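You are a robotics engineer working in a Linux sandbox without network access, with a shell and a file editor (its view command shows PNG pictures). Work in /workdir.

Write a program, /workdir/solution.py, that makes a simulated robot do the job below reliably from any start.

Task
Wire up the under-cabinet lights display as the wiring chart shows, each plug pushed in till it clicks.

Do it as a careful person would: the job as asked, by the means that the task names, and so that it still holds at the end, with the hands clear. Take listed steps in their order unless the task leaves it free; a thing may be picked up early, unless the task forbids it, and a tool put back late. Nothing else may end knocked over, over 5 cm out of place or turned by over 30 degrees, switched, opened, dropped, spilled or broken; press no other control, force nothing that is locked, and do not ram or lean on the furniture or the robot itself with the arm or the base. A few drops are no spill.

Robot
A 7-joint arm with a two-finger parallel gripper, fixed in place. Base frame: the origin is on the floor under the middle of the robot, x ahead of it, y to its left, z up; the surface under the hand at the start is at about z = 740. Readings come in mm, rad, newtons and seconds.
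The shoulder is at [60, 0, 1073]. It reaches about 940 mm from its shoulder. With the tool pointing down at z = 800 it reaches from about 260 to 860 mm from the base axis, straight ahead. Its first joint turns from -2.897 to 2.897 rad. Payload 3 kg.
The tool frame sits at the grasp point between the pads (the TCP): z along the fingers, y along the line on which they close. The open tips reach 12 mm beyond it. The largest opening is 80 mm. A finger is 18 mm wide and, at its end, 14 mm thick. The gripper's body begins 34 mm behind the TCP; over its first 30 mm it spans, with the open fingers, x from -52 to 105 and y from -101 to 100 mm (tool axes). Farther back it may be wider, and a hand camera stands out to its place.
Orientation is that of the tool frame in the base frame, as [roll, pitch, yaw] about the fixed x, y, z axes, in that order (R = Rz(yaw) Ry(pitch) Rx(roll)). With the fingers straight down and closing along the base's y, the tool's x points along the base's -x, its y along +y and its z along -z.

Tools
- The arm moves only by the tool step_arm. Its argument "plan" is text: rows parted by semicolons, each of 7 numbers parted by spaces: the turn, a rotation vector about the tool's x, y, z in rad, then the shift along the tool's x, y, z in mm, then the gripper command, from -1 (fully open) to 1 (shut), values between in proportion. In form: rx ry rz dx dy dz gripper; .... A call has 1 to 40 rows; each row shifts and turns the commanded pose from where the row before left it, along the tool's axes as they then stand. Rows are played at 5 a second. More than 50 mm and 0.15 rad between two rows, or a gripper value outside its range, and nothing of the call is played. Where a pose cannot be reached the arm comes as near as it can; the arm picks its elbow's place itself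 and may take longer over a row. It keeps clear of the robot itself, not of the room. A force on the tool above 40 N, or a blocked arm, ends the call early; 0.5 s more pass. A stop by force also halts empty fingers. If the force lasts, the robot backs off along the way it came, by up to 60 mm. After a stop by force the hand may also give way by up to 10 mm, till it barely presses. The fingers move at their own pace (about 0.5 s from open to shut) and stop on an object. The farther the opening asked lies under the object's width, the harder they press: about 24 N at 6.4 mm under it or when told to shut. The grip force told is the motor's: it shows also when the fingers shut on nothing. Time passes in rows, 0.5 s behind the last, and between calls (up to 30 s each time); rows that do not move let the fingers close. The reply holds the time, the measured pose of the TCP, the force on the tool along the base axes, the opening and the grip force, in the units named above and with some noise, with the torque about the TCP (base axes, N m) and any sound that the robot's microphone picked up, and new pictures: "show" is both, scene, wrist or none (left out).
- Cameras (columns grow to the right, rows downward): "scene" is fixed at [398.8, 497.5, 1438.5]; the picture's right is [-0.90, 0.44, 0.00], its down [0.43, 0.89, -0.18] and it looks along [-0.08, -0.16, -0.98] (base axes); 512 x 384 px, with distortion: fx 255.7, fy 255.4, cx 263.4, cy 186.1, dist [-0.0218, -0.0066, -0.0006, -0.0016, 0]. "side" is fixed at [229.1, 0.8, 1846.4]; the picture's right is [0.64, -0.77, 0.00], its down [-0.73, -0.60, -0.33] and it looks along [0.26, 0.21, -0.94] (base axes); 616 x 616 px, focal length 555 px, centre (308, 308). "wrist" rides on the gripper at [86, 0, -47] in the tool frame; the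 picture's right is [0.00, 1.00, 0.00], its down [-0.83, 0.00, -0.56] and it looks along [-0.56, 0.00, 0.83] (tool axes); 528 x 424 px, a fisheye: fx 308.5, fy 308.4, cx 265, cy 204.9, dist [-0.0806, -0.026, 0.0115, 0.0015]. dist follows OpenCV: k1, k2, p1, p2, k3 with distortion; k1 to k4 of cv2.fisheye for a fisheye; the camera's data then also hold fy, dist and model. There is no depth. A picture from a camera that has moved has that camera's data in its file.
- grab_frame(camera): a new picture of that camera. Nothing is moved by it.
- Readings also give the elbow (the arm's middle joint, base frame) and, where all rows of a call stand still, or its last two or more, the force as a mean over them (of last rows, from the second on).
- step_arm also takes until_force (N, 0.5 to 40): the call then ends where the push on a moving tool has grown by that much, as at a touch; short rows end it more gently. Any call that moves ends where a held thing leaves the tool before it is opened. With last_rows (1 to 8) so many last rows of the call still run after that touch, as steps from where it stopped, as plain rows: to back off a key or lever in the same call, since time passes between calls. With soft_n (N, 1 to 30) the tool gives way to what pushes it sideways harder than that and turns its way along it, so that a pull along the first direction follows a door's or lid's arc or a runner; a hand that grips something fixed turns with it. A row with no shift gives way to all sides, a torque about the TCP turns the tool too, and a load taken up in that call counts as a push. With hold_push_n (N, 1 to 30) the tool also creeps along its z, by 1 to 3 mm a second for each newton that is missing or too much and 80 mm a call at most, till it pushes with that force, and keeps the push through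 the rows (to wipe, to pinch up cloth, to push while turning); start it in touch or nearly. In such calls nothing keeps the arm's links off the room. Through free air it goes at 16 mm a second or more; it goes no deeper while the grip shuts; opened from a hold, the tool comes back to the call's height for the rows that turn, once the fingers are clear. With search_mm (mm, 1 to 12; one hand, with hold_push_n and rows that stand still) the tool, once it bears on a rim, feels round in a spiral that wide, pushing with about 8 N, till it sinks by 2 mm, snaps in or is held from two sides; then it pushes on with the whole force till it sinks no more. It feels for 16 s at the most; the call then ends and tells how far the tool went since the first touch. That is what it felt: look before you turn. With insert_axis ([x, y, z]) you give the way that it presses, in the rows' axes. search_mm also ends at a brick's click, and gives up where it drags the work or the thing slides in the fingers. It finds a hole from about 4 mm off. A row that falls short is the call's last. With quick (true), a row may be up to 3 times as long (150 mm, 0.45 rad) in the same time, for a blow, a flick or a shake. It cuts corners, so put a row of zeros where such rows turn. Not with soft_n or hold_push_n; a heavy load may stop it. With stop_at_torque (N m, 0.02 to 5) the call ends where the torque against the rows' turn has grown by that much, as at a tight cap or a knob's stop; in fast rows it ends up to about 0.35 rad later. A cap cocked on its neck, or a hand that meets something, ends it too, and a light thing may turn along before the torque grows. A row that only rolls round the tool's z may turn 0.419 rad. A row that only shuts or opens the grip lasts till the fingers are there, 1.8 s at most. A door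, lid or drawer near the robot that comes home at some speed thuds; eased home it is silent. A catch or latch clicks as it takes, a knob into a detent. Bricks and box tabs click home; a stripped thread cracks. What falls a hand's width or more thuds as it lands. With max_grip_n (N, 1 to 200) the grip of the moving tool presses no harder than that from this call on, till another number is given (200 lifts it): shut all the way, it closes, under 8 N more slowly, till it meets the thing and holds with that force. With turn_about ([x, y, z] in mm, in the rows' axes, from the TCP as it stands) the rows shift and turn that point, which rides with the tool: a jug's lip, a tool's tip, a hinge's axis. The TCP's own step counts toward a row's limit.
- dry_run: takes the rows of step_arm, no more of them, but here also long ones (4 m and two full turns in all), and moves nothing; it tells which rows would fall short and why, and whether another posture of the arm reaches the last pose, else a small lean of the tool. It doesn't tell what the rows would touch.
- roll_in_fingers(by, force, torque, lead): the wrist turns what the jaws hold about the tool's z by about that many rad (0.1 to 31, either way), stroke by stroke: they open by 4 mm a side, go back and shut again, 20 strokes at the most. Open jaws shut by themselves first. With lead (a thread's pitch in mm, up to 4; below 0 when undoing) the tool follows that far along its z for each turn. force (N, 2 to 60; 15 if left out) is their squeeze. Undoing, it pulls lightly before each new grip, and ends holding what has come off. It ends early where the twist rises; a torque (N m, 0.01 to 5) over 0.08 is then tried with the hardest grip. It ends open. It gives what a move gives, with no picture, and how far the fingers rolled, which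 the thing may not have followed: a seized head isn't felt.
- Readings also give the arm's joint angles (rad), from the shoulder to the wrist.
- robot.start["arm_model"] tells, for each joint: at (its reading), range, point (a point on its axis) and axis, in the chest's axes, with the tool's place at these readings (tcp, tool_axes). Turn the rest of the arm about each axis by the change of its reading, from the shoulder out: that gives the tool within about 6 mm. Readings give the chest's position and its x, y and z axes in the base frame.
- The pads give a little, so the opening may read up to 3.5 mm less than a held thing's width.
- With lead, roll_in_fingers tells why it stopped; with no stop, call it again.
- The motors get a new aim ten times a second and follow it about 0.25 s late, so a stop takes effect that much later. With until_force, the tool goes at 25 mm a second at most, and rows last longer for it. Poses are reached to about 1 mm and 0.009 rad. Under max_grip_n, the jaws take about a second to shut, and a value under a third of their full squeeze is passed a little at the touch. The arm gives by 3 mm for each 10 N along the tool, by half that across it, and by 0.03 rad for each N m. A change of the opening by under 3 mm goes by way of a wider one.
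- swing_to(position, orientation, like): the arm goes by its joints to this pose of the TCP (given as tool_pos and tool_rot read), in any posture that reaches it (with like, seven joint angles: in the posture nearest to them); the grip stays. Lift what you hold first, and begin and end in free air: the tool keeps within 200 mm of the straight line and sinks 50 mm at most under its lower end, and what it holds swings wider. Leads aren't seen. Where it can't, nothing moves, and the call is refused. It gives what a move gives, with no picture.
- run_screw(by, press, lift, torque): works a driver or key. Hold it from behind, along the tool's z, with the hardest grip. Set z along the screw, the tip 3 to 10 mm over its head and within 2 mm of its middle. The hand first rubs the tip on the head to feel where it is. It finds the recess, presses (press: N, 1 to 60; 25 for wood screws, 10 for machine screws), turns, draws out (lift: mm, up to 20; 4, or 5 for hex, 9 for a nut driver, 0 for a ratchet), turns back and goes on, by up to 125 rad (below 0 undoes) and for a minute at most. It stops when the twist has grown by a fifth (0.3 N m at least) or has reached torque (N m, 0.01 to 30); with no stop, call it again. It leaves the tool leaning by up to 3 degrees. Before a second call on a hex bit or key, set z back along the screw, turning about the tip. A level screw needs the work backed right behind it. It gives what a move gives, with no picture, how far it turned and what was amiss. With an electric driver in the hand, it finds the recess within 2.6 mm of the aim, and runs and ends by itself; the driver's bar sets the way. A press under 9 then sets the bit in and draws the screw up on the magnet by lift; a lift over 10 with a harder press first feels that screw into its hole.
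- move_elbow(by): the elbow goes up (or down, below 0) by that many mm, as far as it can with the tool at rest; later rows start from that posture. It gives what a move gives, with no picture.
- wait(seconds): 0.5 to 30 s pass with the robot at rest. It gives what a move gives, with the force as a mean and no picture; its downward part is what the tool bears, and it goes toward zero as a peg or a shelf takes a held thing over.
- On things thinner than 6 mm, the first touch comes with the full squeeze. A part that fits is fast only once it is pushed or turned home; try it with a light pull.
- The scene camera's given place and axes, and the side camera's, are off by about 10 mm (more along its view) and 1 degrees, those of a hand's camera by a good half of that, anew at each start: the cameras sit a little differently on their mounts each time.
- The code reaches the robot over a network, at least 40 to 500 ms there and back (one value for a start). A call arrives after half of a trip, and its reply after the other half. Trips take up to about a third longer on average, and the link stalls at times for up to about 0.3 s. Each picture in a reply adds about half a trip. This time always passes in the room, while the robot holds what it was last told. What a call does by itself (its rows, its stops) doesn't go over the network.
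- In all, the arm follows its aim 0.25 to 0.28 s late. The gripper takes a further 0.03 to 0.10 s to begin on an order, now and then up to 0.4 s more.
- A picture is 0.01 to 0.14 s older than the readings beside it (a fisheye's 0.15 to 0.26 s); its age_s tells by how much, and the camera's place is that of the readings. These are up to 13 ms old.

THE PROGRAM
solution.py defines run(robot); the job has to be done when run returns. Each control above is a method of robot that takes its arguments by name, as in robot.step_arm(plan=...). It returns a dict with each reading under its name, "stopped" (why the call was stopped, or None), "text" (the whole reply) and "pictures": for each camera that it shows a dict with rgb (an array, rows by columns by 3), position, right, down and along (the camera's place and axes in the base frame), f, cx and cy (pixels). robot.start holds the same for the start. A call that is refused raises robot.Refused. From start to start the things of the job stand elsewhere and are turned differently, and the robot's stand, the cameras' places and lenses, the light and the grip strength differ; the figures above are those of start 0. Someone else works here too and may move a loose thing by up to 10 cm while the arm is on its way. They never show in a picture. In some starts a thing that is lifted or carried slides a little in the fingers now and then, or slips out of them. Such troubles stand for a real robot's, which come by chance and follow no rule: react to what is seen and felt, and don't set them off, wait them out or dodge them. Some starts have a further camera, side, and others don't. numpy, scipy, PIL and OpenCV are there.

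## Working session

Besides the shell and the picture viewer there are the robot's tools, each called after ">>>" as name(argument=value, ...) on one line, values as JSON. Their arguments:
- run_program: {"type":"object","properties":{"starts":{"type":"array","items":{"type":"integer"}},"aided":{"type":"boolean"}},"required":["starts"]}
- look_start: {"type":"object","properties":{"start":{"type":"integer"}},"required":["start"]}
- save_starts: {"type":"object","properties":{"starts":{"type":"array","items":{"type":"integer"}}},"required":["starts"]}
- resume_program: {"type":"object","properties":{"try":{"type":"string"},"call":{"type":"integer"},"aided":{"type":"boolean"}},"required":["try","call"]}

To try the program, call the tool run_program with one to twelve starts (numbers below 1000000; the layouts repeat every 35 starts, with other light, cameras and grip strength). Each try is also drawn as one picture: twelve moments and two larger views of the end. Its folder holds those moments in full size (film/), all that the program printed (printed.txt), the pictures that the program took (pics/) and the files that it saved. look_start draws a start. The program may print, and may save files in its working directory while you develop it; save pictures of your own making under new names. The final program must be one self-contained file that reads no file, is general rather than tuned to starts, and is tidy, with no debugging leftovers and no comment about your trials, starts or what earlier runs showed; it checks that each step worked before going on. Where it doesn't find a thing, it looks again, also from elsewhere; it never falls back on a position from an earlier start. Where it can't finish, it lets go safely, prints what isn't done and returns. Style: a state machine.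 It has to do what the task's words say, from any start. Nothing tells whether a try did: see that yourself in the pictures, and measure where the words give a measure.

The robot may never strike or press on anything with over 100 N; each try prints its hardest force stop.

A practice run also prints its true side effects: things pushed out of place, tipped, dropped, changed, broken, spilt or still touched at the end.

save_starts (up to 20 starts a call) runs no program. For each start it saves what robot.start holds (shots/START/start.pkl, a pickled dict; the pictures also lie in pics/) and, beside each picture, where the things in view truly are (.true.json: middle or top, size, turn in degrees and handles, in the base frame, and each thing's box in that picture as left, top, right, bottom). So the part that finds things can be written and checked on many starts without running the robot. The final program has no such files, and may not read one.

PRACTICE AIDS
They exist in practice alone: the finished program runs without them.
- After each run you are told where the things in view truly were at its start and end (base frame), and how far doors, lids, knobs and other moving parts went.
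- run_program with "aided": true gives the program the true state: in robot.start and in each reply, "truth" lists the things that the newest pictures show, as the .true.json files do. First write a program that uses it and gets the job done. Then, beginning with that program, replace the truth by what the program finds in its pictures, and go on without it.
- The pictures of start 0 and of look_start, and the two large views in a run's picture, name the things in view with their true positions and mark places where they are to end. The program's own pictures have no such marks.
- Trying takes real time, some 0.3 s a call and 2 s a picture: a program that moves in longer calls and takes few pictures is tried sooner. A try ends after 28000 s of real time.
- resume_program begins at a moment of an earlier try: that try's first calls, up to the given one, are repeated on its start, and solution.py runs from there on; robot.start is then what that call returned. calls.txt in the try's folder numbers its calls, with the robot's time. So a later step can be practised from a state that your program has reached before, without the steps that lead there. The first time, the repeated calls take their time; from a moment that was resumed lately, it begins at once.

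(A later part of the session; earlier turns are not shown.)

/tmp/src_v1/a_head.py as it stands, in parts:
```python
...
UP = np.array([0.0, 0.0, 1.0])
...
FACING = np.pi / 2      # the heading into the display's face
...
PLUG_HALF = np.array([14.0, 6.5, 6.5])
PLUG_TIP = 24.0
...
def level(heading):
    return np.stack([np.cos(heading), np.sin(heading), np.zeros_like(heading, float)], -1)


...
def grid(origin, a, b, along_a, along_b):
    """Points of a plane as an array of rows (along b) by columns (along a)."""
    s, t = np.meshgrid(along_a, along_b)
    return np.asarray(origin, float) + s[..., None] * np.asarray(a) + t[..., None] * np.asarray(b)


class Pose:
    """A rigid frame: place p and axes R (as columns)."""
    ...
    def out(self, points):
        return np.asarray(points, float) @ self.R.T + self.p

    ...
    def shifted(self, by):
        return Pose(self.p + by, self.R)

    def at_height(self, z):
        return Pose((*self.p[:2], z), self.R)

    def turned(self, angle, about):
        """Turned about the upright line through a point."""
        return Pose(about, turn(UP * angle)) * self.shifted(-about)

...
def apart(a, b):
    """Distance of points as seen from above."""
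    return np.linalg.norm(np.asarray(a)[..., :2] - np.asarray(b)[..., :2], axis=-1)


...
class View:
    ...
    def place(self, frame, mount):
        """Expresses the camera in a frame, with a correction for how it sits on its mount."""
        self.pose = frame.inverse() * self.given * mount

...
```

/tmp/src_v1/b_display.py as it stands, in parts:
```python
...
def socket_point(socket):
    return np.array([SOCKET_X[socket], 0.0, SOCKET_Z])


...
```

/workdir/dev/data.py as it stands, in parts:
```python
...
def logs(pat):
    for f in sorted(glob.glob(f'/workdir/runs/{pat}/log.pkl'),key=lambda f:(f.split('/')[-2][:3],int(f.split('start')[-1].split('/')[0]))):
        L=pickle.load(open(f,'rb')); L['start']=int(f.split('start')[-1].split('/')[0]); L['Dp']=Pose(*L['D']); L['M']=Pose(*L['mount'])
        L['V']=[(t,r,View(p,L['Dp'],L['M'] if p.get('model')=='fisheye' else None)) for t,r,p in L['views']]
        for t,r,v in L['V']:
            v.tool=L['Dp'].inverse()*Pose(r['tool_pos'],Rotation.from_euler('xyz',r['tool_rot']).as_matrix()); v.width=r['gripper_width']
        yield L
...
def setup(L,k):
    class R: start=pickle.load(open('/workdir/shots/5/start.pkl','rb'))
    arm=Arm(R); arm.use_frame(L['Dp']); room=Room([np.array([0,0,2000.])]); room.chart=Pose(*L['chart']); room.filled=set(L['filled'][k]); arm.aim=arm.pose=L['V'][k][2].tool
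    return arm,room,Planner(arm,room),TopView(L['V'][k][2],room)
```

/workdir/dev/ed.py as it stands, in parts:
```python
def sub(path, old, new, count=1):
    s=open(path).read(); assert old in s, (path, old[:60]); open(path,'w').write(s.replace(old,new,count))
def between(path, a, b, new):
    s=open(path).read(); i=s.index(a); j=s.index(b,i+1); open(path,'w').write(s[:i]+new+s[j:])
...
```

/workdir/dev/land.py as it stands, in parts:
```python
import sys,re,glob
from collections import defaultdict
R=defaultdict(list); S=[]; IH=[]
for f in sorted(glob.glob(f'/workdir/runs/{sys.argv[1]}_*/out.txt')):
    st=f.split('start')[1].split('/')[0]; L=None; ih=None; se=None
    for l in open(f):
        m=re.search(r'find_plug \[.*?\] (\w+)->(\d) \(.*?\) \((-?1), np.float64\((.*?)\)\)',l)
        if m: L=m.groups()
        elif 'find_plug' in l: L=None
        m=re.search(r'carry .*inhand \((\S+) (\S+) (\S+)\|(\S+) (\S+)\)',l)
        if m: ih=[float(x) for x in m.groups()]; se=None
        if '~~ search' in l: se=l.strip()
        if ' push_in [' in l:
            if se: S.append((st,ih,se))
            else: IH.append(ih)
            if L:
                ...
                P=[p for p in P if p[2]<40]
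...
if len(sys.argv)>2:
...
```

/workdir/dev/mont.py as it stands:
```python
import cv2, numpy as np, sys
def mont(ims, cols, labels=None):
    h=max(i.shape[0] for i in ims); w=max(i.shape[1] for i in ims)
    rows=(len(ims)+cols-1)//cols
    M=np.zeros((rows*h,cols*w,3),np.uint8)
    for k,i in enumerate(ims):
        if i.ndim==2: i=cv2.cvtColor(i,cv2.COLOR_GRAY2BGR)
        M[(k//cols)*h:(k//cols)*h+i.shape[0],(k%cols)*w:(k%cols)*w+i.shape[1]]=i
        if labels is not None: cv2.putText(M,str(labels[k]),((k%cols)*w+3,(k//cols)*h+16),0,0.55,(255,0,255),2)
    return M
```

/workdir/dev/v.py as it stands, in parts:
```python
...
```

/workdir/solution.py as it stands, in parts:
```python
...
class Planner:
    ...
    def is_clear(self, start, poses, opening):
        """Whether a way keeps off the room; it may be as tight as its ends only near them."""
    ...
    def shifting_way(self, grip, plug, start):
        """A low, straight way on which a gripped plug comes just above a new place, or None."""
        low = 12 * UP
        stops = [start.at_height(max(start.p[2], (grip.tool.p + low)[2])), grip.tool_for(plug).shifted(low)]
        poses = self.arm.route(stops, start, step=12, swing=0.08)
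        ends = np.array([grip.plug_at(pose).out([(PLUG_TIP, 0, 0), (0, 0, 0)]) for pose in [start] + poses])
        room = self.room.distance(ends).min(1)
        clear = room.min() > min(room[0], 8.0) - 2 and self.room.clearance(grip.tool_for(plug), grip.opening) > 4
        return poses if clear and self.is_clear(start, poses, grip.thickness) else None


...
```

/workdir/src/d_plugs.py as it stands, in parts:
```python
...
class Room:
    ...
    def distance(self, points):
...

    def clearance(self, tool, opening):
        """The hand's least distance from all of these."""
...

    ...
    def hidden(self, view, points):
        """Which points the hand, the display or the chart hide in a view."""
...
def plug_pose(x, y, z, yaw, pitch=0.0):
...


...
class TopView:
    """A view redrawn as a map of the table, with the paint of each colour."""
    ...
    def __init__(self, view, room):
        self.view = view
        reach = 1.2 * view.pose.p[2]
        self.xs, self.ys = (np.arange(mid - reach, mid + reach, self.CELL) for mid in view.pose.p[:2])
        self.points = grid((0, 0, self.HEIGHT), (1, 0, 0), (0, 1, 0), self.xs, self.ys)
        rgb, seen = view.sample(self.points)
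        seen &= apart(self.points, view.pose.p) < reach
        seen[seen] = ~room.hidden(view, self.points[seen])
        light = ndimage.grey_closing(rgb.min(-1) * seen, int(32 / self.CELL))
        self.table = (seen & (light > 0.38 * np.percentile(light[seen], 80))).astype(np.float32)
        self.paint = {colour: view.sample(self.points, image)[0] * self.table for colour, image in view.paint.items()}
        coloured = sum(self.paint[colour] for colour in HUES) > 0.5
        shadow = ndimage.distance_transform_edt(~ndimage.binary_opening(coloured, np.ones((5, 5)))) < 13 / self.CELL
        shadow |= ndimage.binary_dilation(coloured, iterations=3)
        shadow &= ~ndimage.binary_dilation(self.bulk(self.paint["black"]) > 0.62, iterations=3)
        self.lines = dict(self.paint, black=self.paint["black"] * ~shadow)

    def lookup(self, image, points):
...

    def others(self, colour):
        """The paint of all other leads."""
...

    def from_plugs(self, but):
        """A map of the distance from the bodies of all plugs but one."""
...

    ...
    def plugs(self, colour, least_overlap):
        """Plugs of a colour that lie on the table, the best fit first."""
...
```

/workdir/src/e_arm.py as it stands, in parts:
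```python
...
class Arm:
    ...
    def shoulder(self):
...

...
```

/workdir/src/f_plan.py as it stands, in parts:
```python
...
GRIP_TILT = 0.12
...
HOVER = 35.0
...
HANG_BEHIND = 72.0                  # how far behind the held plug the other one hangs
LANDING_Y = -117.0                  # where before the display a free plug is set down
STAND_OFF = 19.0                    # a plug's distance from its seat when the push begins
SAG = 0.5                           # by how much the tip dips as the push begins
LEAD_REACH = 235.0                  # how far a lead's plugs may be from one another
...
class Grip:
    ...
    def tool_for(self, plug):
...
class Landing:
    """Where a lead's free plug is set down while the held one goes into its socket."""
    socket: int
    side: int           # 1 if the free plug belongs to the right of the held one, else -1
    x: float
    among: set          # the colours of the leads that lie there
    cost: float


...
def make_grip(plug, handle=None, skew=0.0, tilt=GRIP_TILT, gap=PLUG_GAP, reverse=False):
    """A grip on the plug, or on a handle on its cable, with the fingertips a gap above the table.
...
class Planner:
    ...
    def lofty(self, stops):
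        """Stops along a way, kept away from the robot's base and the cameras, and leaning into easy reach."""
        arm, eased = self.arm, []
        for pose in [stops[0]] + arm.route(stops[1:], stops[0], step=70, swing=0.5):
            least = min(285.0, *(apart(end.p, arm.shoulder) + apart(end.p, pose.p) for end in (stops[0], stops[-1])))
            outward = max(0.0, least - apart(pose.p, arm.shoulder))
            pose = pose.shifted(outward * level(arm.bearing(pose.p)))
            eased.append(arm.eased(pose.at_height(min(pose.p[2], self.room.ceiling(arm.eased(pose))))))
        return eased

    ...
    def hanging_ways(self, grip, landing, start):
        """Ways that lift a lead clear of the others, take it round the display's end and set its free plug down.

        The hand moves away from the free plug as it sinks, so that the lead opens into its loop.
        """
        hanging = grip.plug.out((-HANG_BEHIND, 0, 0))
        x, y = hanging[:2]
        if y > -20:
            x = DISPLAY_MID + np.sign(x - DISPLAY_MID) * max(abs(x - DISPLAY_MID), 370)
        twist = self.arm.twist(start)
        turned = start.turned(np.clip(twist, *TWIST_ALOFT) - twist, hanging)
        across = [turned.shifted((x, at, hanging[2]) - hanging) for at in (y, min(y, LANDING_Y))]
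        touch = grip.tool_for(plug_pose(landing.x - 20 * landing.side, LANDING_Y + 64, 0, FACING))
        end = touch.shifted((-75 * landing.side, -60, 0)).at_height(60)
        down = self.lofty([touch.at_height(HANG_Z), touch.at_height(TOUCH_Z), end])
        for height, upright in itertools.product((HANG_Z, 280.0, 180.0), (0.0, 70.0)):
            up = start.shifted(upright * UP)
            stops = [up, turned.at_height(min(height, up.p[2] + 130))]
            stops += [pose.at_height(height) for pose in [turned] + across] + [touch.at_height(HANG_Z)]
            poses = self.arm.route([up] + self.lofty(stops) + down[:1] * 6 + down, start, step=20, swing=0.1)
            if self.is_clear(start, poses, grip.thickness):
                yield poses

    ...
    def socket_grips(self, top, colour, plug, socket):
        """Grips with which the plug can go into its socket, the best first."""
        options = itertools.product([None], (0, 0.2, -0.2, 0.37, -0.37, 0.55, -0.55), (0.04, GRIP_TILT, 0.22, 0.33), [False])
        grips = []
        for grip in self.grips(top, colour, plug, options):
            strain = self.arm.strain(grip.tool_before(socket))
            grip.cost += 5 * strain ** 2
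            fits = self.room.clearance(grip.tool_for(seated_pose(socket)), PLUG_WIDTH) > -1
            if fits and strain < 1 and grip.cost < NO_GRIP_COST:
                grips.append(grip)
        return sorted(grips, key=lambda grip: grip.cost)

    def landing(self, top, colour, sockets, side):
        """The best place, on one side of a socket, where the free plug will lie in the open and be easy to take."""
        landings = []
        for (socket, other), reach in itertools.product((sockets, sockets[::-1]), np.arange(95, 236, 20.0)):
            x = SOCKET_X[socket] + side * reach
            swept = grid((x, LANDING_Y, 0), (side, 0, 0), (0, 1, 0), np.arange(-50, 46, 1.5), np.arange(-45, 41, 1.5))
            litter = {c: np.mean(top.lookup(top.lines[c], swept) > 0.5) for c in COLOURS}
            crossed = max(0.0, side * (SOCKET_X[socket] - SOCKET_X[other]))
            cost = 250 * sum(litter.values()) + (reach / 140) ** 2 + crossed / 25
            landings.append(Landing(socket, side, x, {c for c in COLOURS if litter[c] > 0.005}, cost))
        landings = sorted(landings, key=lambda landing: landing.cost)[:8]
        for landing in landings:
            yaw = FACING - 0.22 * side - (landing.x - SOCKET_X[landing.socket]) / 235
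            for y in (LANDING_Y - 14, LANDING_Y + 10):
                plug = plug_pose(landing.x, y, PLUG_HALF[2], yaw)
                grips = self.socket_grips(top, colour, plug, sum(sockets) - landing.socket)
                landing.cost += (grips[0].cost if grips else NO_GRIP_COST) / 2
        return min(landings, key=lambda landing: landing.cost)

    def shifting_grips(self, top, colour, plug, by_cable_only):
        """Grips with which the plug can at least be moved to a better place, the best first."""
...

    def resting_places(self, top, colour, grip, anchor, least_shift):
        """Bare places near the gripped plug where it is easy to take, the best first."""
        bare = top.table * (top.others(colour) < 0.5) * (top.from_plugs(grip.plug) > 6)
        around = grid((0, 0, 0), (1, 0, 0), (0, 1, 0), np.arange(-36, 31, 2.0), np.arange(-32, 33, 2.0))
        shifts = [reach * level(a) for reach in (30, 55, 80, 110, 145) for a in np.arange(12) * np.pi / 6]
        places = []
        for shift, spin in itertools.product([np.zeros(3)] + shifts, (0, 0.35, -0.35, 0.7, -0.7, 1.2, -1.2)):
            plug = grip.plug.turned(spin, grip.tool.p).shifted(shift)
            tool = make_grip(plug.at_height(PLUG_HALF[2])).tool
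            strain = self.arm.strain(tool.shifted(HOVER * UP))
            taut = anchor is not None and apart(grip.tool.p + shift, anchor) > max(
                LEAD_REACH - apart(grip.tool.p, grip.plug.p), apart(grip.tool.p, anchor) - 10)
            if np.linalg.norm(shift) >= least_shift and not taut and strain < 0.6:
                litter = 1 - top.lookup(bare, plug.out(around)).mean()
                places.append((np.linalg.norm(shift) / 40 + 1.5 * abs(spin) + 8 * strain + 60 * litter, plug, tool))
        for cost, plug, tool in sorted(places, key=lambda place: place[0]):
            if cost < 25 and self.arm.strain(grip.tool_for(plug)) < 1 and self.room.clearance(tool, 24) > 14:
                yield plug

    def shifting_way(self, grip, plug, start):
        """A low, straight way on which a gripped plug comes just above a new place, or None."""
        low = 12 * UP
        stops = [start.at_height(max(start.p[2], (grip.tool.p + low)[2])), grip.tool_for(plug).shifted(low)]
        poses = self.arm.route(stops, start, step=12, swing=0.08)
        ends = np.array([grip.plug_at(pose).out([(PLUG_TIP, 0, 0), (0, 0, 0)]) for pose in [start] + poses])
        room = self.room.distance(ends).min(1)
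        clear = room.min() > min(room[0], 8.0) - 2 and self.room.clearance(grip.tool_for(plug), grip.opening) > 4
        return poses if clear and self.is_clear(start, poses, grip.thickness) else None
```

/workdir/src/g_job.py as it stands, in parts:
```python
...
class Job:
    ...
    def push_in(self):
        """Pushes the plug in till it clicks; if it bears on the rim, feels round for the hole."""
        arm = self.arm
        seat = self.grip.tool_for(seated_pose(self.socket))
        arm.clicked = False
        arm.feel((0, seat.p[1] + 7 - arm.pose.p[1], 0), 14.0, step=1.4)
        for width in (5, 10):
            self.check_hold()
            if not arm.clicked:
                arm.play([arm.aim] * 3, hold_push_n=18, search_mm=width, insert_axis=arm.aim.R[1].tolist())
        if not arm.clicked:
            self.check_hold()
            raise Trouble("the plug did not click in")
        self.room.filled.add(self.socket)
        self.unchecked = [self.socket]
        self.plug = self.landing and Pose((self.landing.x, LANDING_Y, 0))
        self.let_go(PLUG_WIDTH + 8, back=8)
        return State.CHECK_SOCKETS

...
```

```bash
cd /workdir && python3 dev/v.py 3 014_start5:58,59,60,61,69,70 && python3 dev/land.py 014 s | tail -60
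```

```text
('black', '1', '-1') 5:-51>(-48,-128|138)
('red', '4', '1') 1:308>(307,-90|62)
10 [-1.0, -0.3, 0.3, -1.0, 2.0] ~~ search 5 [4.3, 4.7, 0.7] snap
10 [-3.2, -0.5, -0.3, -1.0, 0.0] ~~ search 5 [4.0, 4.3, 0.4] snap
2 [0.3, 0.1, -0.1, -0.0, 6.0] ~~ search 5 [1.4, 1.6, 0.5] snap
2 [2.0, -0.1, -1.3, 0.0, 4.0] ~~ search 5 [1.8, 1.9, 0.6] snap
2 [-0.8, 0.8, 0.2, -0.0, 1.0] ~~ search 5 [1.5, 1.1, 0.4] snap
3 [-1.0, 0.2, -0.7, -0.0, -0.0] ~~ search 5 [4.9, 4.2, 0.3] snap
5 [-0.4, -0.4, -0.6, 1.0, 0.0] ~~ search 5 [6.5, -0.3, 0.8] snap
5 [-0.1, 0.2, 0.2, 1.0, 1.0] ~~ search 5 [7.1, 0.1, 0.9] snap
6 [3.9, 0.5, 2.0, 0.0, -6.0] ~~ search 5 [4.7, 4.2, 0.3] snap
6 [-1.3, -0.0, -0.3, 1.0, -0.0] ~~ search 5 [4.8, 5.0, 0.7] snap
8 [1.1, 0.2, 4.1, -0.0, 4.0] ~~ search 5 [9.0, -0.7, -3.2] snap
8 [-0.4, 0.2, 0.4, -0.0, 0.0] ~~ search 5 [5.6, -0.4, 0.4] snap
8 [-0.6, 0.2, -0.1, 1.0, 1.0] ~~ search 5 [6.9, -0.4, 0.6] snap
9 [2.9, 0.0, -0.8, -0.0, 10.0] ~~ search 10 [3.2, 0.1, 2.1] snap
[0.41529412 0.03411765 0.07058824 0.02352941 0.78823529] [1.37434527 0.35991925 0.45654032 0.53084773 1.31143494] 85
```

View /workdir/v/a.png

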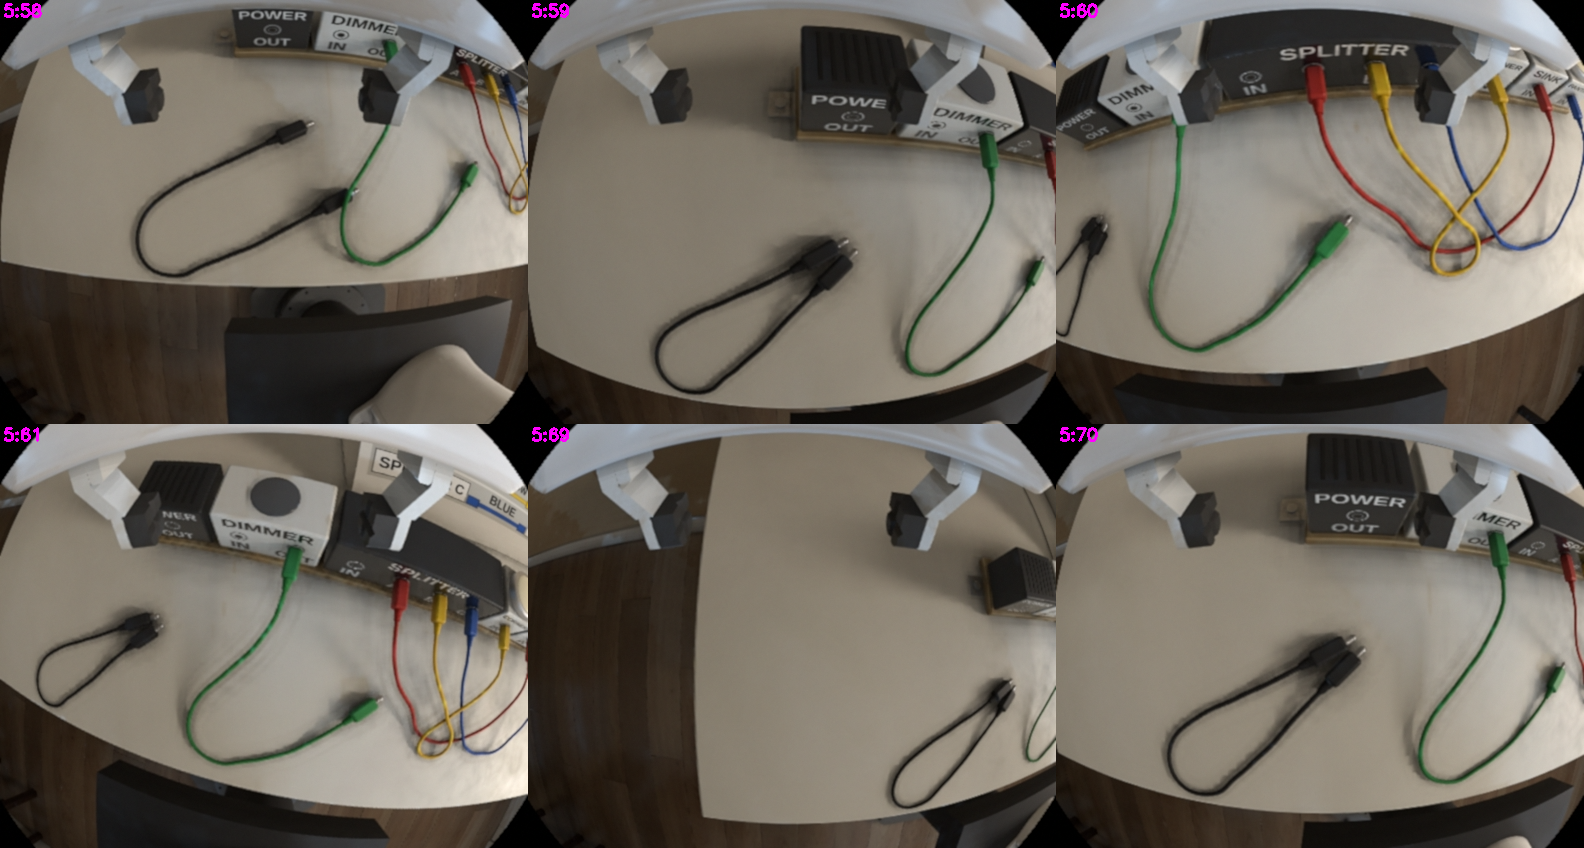

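```bash
cd /workdir && python3 - <<'E'
import glob,re
for f in sorted(glob.glob('runs/01[34]_*/out.txt')):
    last=None
    for l in open(f):
        m=re.search(r'(take|carry) \[\d+s\] w ([\d.]+) inhand \((.*?)\)',l)
        if not m: continue
        v=[float(x) for x in m[3].replace('|',' ').split()]
        if m[1]=='take': last=(m[2],v)
        elif last and (max(abs(a-b) for a,b in zip(v[:3],last[1][:3]))>1.3 or abs(v[4]-last[1][4])>2 or abs(v[2])>1.5): print(f[5:16],l.split()[0],last,m[2],v)
E
grep -n -B4 -A2 'search' runs/014_start9/out.txt | cut -c1-200
```

```text
013_start1/ 337 ('12.3', [0.8, 0.6, -0.6, 0.0, 0.0]) 12.1 [0.3, 0.2, -0.6, 0.0, 4.0]
013_start1/ 474 ('12.5', [2.6, 0.2, -0.0, 0.0, -0.0]) 12.4 [2.4, -0.6, 0.0, -1.0, 4.0]
014_start1/ 395 ('12.1', [0.7, 0.6, 0.1, 0.0, -0.0]) 12.1 [0.5, 0.2, -0.0, -0.0, 4.0]
014_start2/ 170 ('12.3', [-0.3, 0.1, 0.4, -1.0, 1.0]) 12.1 [-0.5, -0.0, -0.1, 0.0, 6.0]
014_start2/ 280 ('12.3', [1.7, -0.2, -0.6, 1.0, -0.0]) 12.5 [2.0, -0.2, -0.6, -0.0, 6.0]
014_start2/ 372 ('12.3', [0.5, 0.0, -0.6, -0.0, 1.0]) 12.3 [0.3, 0.1, -0.1, -0.0, 6.0]
014_start2/ 460 ('12.6', [1.1, -0.2, 0.3, 1.0, 1.0]) 12.4 [2.0, -0.1, -1.3, 0.0, 4.0]
014_start6/ 419 ('12.5', [3.8, -0.0, 1.1, 0.0, -6.0]) 12.1 [3.9, 0.5, 2.0, 0.0, -6.0]
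014_start8/ 456 ('12.0', [1.1, 0.1, 4.5, 0.0, 4.0]) 12.0 [1.1, 0.2, 4.1, -0.0, 4.0]
014_start9/ 309 ('12.1', [2.5, 0.2, -0.3, 0.0, -0.0]) 12.1 [2.7, -0.5, -0.1, -0.0, 3.0]
014_start9/ 418 ('12.1', [-0.7, -0.0, -0.3, 1.0, -0.0]) 12.1 [-0.5, 0.3, -0.2, -0.0, 3.0]
014_start9/ 534 ('12.0', [2.7, -0.5, -0.8, 0.0, -1.0]) 12.0 [2.9, 0.0, -0.8, -0.0, 10.0]
55-509 v54 take [0s] w 12.0 inhand (2.7 -0.5 -0.8|0 -1) q [ 0.3  0.1  0.2  2.9 -0.1  0.3 -3.1]
56-529 v54 bring_lead [0s] 
57-534 v54 carry [0s] w 12.0 inhand (2.9 0.0 -0.8|-0 10) q [-1.9 -0.4  2.4  2.7  1.2  0.2 -0.6]
58-   ~~ stopped in row 3: it sank and bears again, or is held from two sides; the commanded pose i
59:   ~~ search 5 [0.3, -0.5, -0.4] None
60-   ~~ stopped in row 3: it sank and bears again, or is held from two sides; the commanded pose i
61:   ~~ search 10 [3.2, 0.1, 2.1] snap
62-552 v54 push_in [0s] ['(-39.6 -105.4 5.5|126 0)', '(65.4 -15.3 43.5|91 4)']
63-566 v56 find_plug [1s] black->1 (-40.8 -105.5 6.5|128 0) (-1, np.float64(-31.0))  CHOOSE_GRIP err (-0.7 -1.0 -1.0|-1 -0)
```

```bash
cd /workdir && cat dev/ed.py && PYTHONPATH=dev python3 - <<'E'
from ed import *
sub(f,"LANDING_Y = -117.0                  # where before the display a free plug is set down\n",
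 "LANDING_Y = -117.0                  # where before the display a free plug is set down\nBASE_RING = 280.0                   # nearer to the shoulder than this the upright hand hardly reaches\n")
sub(f,"    x: float\n    among","    x: float\n    y: float\n    among")
sub(f,"least = min(285.0,","least = min(BASE_RING,")
sub(f,"plug_pose(landing.x - 20 * landing.side, LANDING_Y + 64, 0, FACING)","plug_pose(landing.x - 20 * landing.side, landing.y + 64, 0, FACING)")
sub(f,"end = touch.shifted((-75 * landing.side, -60, 0)).at_height(60)","end = touch.shifted((-75 * landing.side, -60, 0)).at_height(60)")
sub(f,"""        options = itertools.product([None], (0, 0.2, -0.2, 0.37, -0.37, 0.55, -0.55), (0.04, GRIP_TILT, 0.22, 0.33), [False])
        grips = []
        for grip in self.grips(top, colour, plug, options):""","""        skews, tilts = (0, 0.2, -0.2, 0.37, -0.37, 0.55, -0.55), (-0.1, 0.04, GRIP_TILT, 0.22, 0.33)
        grips = []
        for grip in self.grips(top, colour, plug, itertools.product([None], skews, tilts, [False])):""")
sub(f,"""            swept = grid((x, LANDING_Y, 0), (side""","""            shoulder = self.arm.shoulder
            y = np.clip(shoulder[1] + np.sqrt(max(0.0, BASE_RING ** 2 - (x - shoulder[0]) ** 2)), LANDING_Y, -85.0)
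            swept = grid((x, y, 0), (side""")
sub(f,"Landing(socket, side, x, {c","Landing(socket, side, x, y, {c")
sub(f,"for y in (LANDING_Y - 14, LANDING_Y + 10):","for y in (landing.y - 14, landing.y + 10):")
between(f,"    def resting_places(","    def shifting_way(",'''    def resting_places(self, top, colour, grip, anchor, least_shift):
        """Bare places near the gripped plug where it is easy to take, the best first."""
        bare = top.table * (top.others(colour) < 0.5) * (top.from_plugs(grip.plug) > 6) + 0.85 * top.hidden
        around = grid((0, 0, 0), (1, 0, 0), (0, 1, 0), np.arange(-36, 31, 2.0), np.arange(-32, 33, 2.0))
        shifts = [reach * level(a) for reach in (26, 42, 60, 82, 110, 145, 185) for a in np.arange(16) * np.pi / 8]
        places = []
        for shift, spin in itertools.product([np.zeros(3)] + shifts, (0, 0.35, -0.35, 0.7, -0.7, 1.2, -1.2)):
            plug = grip.plug.turned(spin, grip.tool.p).shifted(shift)
            tool = make_grip(plug.at_height(PLUG_HALF[2]), tilt=0.04).tool
            taut = anchor is not None and apart(grip.tool.p + shift, anchor) > max(
                LEAD_REACH - apart(grip.tool.p, grip.plug.p), apart(grip.tool.p, anchor) - 10)
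            litter = 1 - top.lookup(bare, plug.out(around)).mean()
            if np.linalg.norm(shift) >= least_shift and not taut and litter < 0.4:
                strain = self.arm.strain(tool.shifted(HOVER * UP))
                tight = max(0.0, 25 - self.room.distance(plug.out([(PLUG_TIP + 20, 0, 0), (0, 30, 0), (0, -30, 0)])).min())
                cost = np.linalg.norm(shift) / 40 + 1.5 * abs(spin) + 8 * strain + 60 * litter + tight / 3
                places.append((cost, plug, tool))
        for _, plug, tool in sorted(places, key=lambda place: place[0]):
            if self.arm.strain(grip.tool_for(plug)) < 1 and self.room.clearance(tool, 24) > 10:
                yield plug

''')
sub(d,"""        seen[seen] = ~room.hidden(view, self.points[seen])
""","""        self.hidden = np.zeros_like(seen)
        self.hidden[seen] = room.hidden(view, self.points[seen])
        seen &= ~self.hidden
""")
sub(g,"Pose((self.landing.x, LANDING_Y, 0))","Pose((self.landing.x, self.landing.y, 0))")
E
python3 - <<'E'
import sys; sys.path.insert(0,'dev')
from data import *
L=next(logs('014_start5'))
arm,room,pl,top=setup(L,46)
plug=top.plugs('green',.68)[0]
print(len(pl.socket_grips(top,'green',plug,3)))
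top=TopView(L['V'][47][2],room)
gs=pl.shifting_grips(top,'green',plug,False); print(len(gs))
for g in gs[:3]:
    t=time.time(); print(g.cost,g.tool.p,[(p.p,round(p.yaw,2),pl.shifting_way(g,p,g.tool) is not None,[round(x.cost,1) for x in pl.socket_grips(top,'green',p,3)[:1]]) for p in itertools.islice(pl.resting_places(top,'green',g,socket_point(2),25),3)],time.time()-t)
arm,room,pl,top=setup(L,40); top.lines['green']*=0
for s in (1,-1): print(pl.landing(top,'green',(2,3),s))
E
```

```text
def sub(path, old, new, count=1):
    s=open(path).read(); assert old in s, (path, old[:60]); open(path,'w').write(s.replace(old,new,count))
def between(path, a, b, new):
    s=open(path).read(); i=s.index(a); j=s.index(b,i+1); open(path,'w').write(s[:i]+new+s[j:])
a,b,c,d,e,f,g=('/workdir/src/'+n+'.py' for n in 'a_head b_display c_chart d_plugs e_arm f_plan g_job'.split())
w='/workdir/dev/wrap.py'
0
45
2.4503550904291695 [ 213.84 -119.45   16.72] [(array([111.75, -78.47,   6.36]), np.float64(1.17), False, [np.float64(3.2)]), (array([171.36, -78.23,   6.36]), np.float64(1.52), False, [np.float64(1.4)]), (array([112.16, -78.56,   6.36]), np.float64(1.52), False, [np.float64(3.1)])] 0.7500336170196533
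2.649998887483229 [ 213.05 -118.92   16.72] [(array([110.9 , -77.91,   6.36]), np.float64(1.12), False, [np.float64(3.4)]), (array([170.51, -77.69,   6.36]), np.float64(1.47), False, [np.float64(1.4)]), (array([111.31, -78.02,   6.36]), np.float64(1.47), False, [np.float64(3.1)])] 0.6958355903625488
4.051994520280898 [ 212.29 -118.66   16.72] [(array([110.43, -77.75,   6.36]), np.float64(1.37), False, [np.float64(3.1)]), (array([196.4 , -81.05,   6.36]), np.float64(1.72), False, [np.float64(2.2)]), (array([182.36, -90.15,   6.36]), np.float64(1.37), False, [np.float64(3.5)])] 0.6557683944702148
Landing(socket=2, side=1, x=np.float64(209.0), y=np.float64(-91.54337908222965), among={'red'}, cost=np.float64(9.968271214500726))
Landing(socket=2, side=-1, x=np.float64(-121.0), y=np.float64(-117.0), among={'black'}, cost=np.float64(10.755684611987162))
```

```bash
cd /workdir && python3 - <<'E'
import sys; sys.path.insert(0,'dev')
from data import *
L=next(logs('014_start5'))
arm,room,pl,top=setup(L,46)
plug=top.plugs('green',.68)[0]
top=TopView(L['V'][47][2],room)
gs=pl.shifting_grips(top,'green',plug,False); print(len(gs))
for g in gs[:5]:
    ps=list(itertools.islice(pl.resting_places(top,'green',g,socket_point(2),25),25))
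    print(np.arcsin(-g.tool.R[2,0]),g.thickness,[int(pl.shifting_way(g,p,g.tool) is not None) for p in ps],[round(room.clearance(g.tool_for(p),g.opening)) for p in ps])
    print([(p.p,p.yaw,len(pl.socket_grips(top,'green',p,3))) for p in ps if pl.shifting_way(g,p,g.tool)][:1])
E
```

```text
45
-0.3 13.0 [0, 0, 0, 0, 0, 0, 0, 0, 0, 0, 0, 0, 0, 0, 0, 0, 0, 1, 0, 0, 0, 0, 0, 0, 0] [-3, 2, -3, -3, 2, -3, -3, -3, -7, -3, 1, -3, -5, -3, -3, 1, -1, 15, 2, -1, -3, 2, -3, 4, 1]
[(array([158.35, -97.7 ,   6.36]), np.float64(1.5230207783784584), 5)]
-0.3 13.0 [0, 0, 0, 0, 0, 0, 0, 0, 0, 0, 0, 0, 0, 0, 0, 0, 0, 0, 0, 1, 0, 0, 0, 0, 0] [-6, 0, -3, -3, 0, -3, -3, -2, -3, -1, -9, -1, -3, -3, -3, -3, -3, -1, -1, 17, -1, 2, -3, -3, 2]
[(array([157.5 , -97.15,   6.36]), np.float64(1.4730207783784584), 6)]
-0.3 13.0 [0, 0, 0, 0, 0, 0, 1, 0, 0, 0, 0, 0, 0, 1, 0, 0, 0, 0, 0, 1, 0, 0, 0, 1, 1] [-3, -3, -3, 2, -10, -3, 6, -3, -3, -3, -3, -3, -1, 12, -3, -3, -3, -3, 1, 5, 1, -3, -3, 15, 8]
[(array([182.78, -90.16,   6.36]), np.float64(1.7230207783784584), 3)]
-0.55 4.0 [0, 0, 0, 0, 0, 1, 0, 0, 0, 0, 0, 0, 0, 1, 0, 1, 1, 0, 1, 1, 0, 1, 1, 0, 1] [-5, 4, -3, -1, -4, 13, 1, -6, 3, 3, 3, -4, 3, 12, 3, 10, 15, -2, 11, 6, 3, 15, 4, -1, 19]
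[(array([160.87, -81.2 ,   6.36]), np.float64(1.5230207783784584), 4)]
-0.55 4.0 [0, 0, 1, 0, 0, 1, 0, 1, 1, 1, 1, 1, 1, 0, 1, 1, 1, 1, 1, 0, 1, 1, 1, 0, 1] [-3, 0, 11, -5, 1, 8, 3, 9, 11, 12, 12, 11, 18, 2, 10, 18, 23, 23, 5, -3, 21, 26, 19, -6, 23]
[(array([160.55, -79.91,   6.36]), np.float64(1.4730207783784584), 5)]
```

```bash
cd /workdir && PYTHONPATH=dev python3 - <<'E'
from ed import *
sub(f,"""            if self.arm.strain(grip.tool_for(plug)) < 1 and self.room.clearance(tool, 24) > 10:
                yield plug""","""            holding = grip.tool_for(plug)
            if (self.arm.strain(holding) < 1 and self.room.clearance(holding, grip.opening) > 4
                    and self.room.clearance(tool, 24) > 10):
                yield plug""")
sub(f,"""        clear = room.min() > min(room[0], 8.0) - 2 and self.room.clearance(grip.tool_for(plug), grip.opening) > 4
        return poses if clear and self.is_clear(start, poses, grip.thickness) else None""","""        clear = room.min() > min(room[0], 8.0) - 2 and self.is_clear(start, poses, grip.thickness)
        return poses if clear else None""")
E
cat src/*.py dev/wrap.py > solution.py
```

```text
(no output)
```

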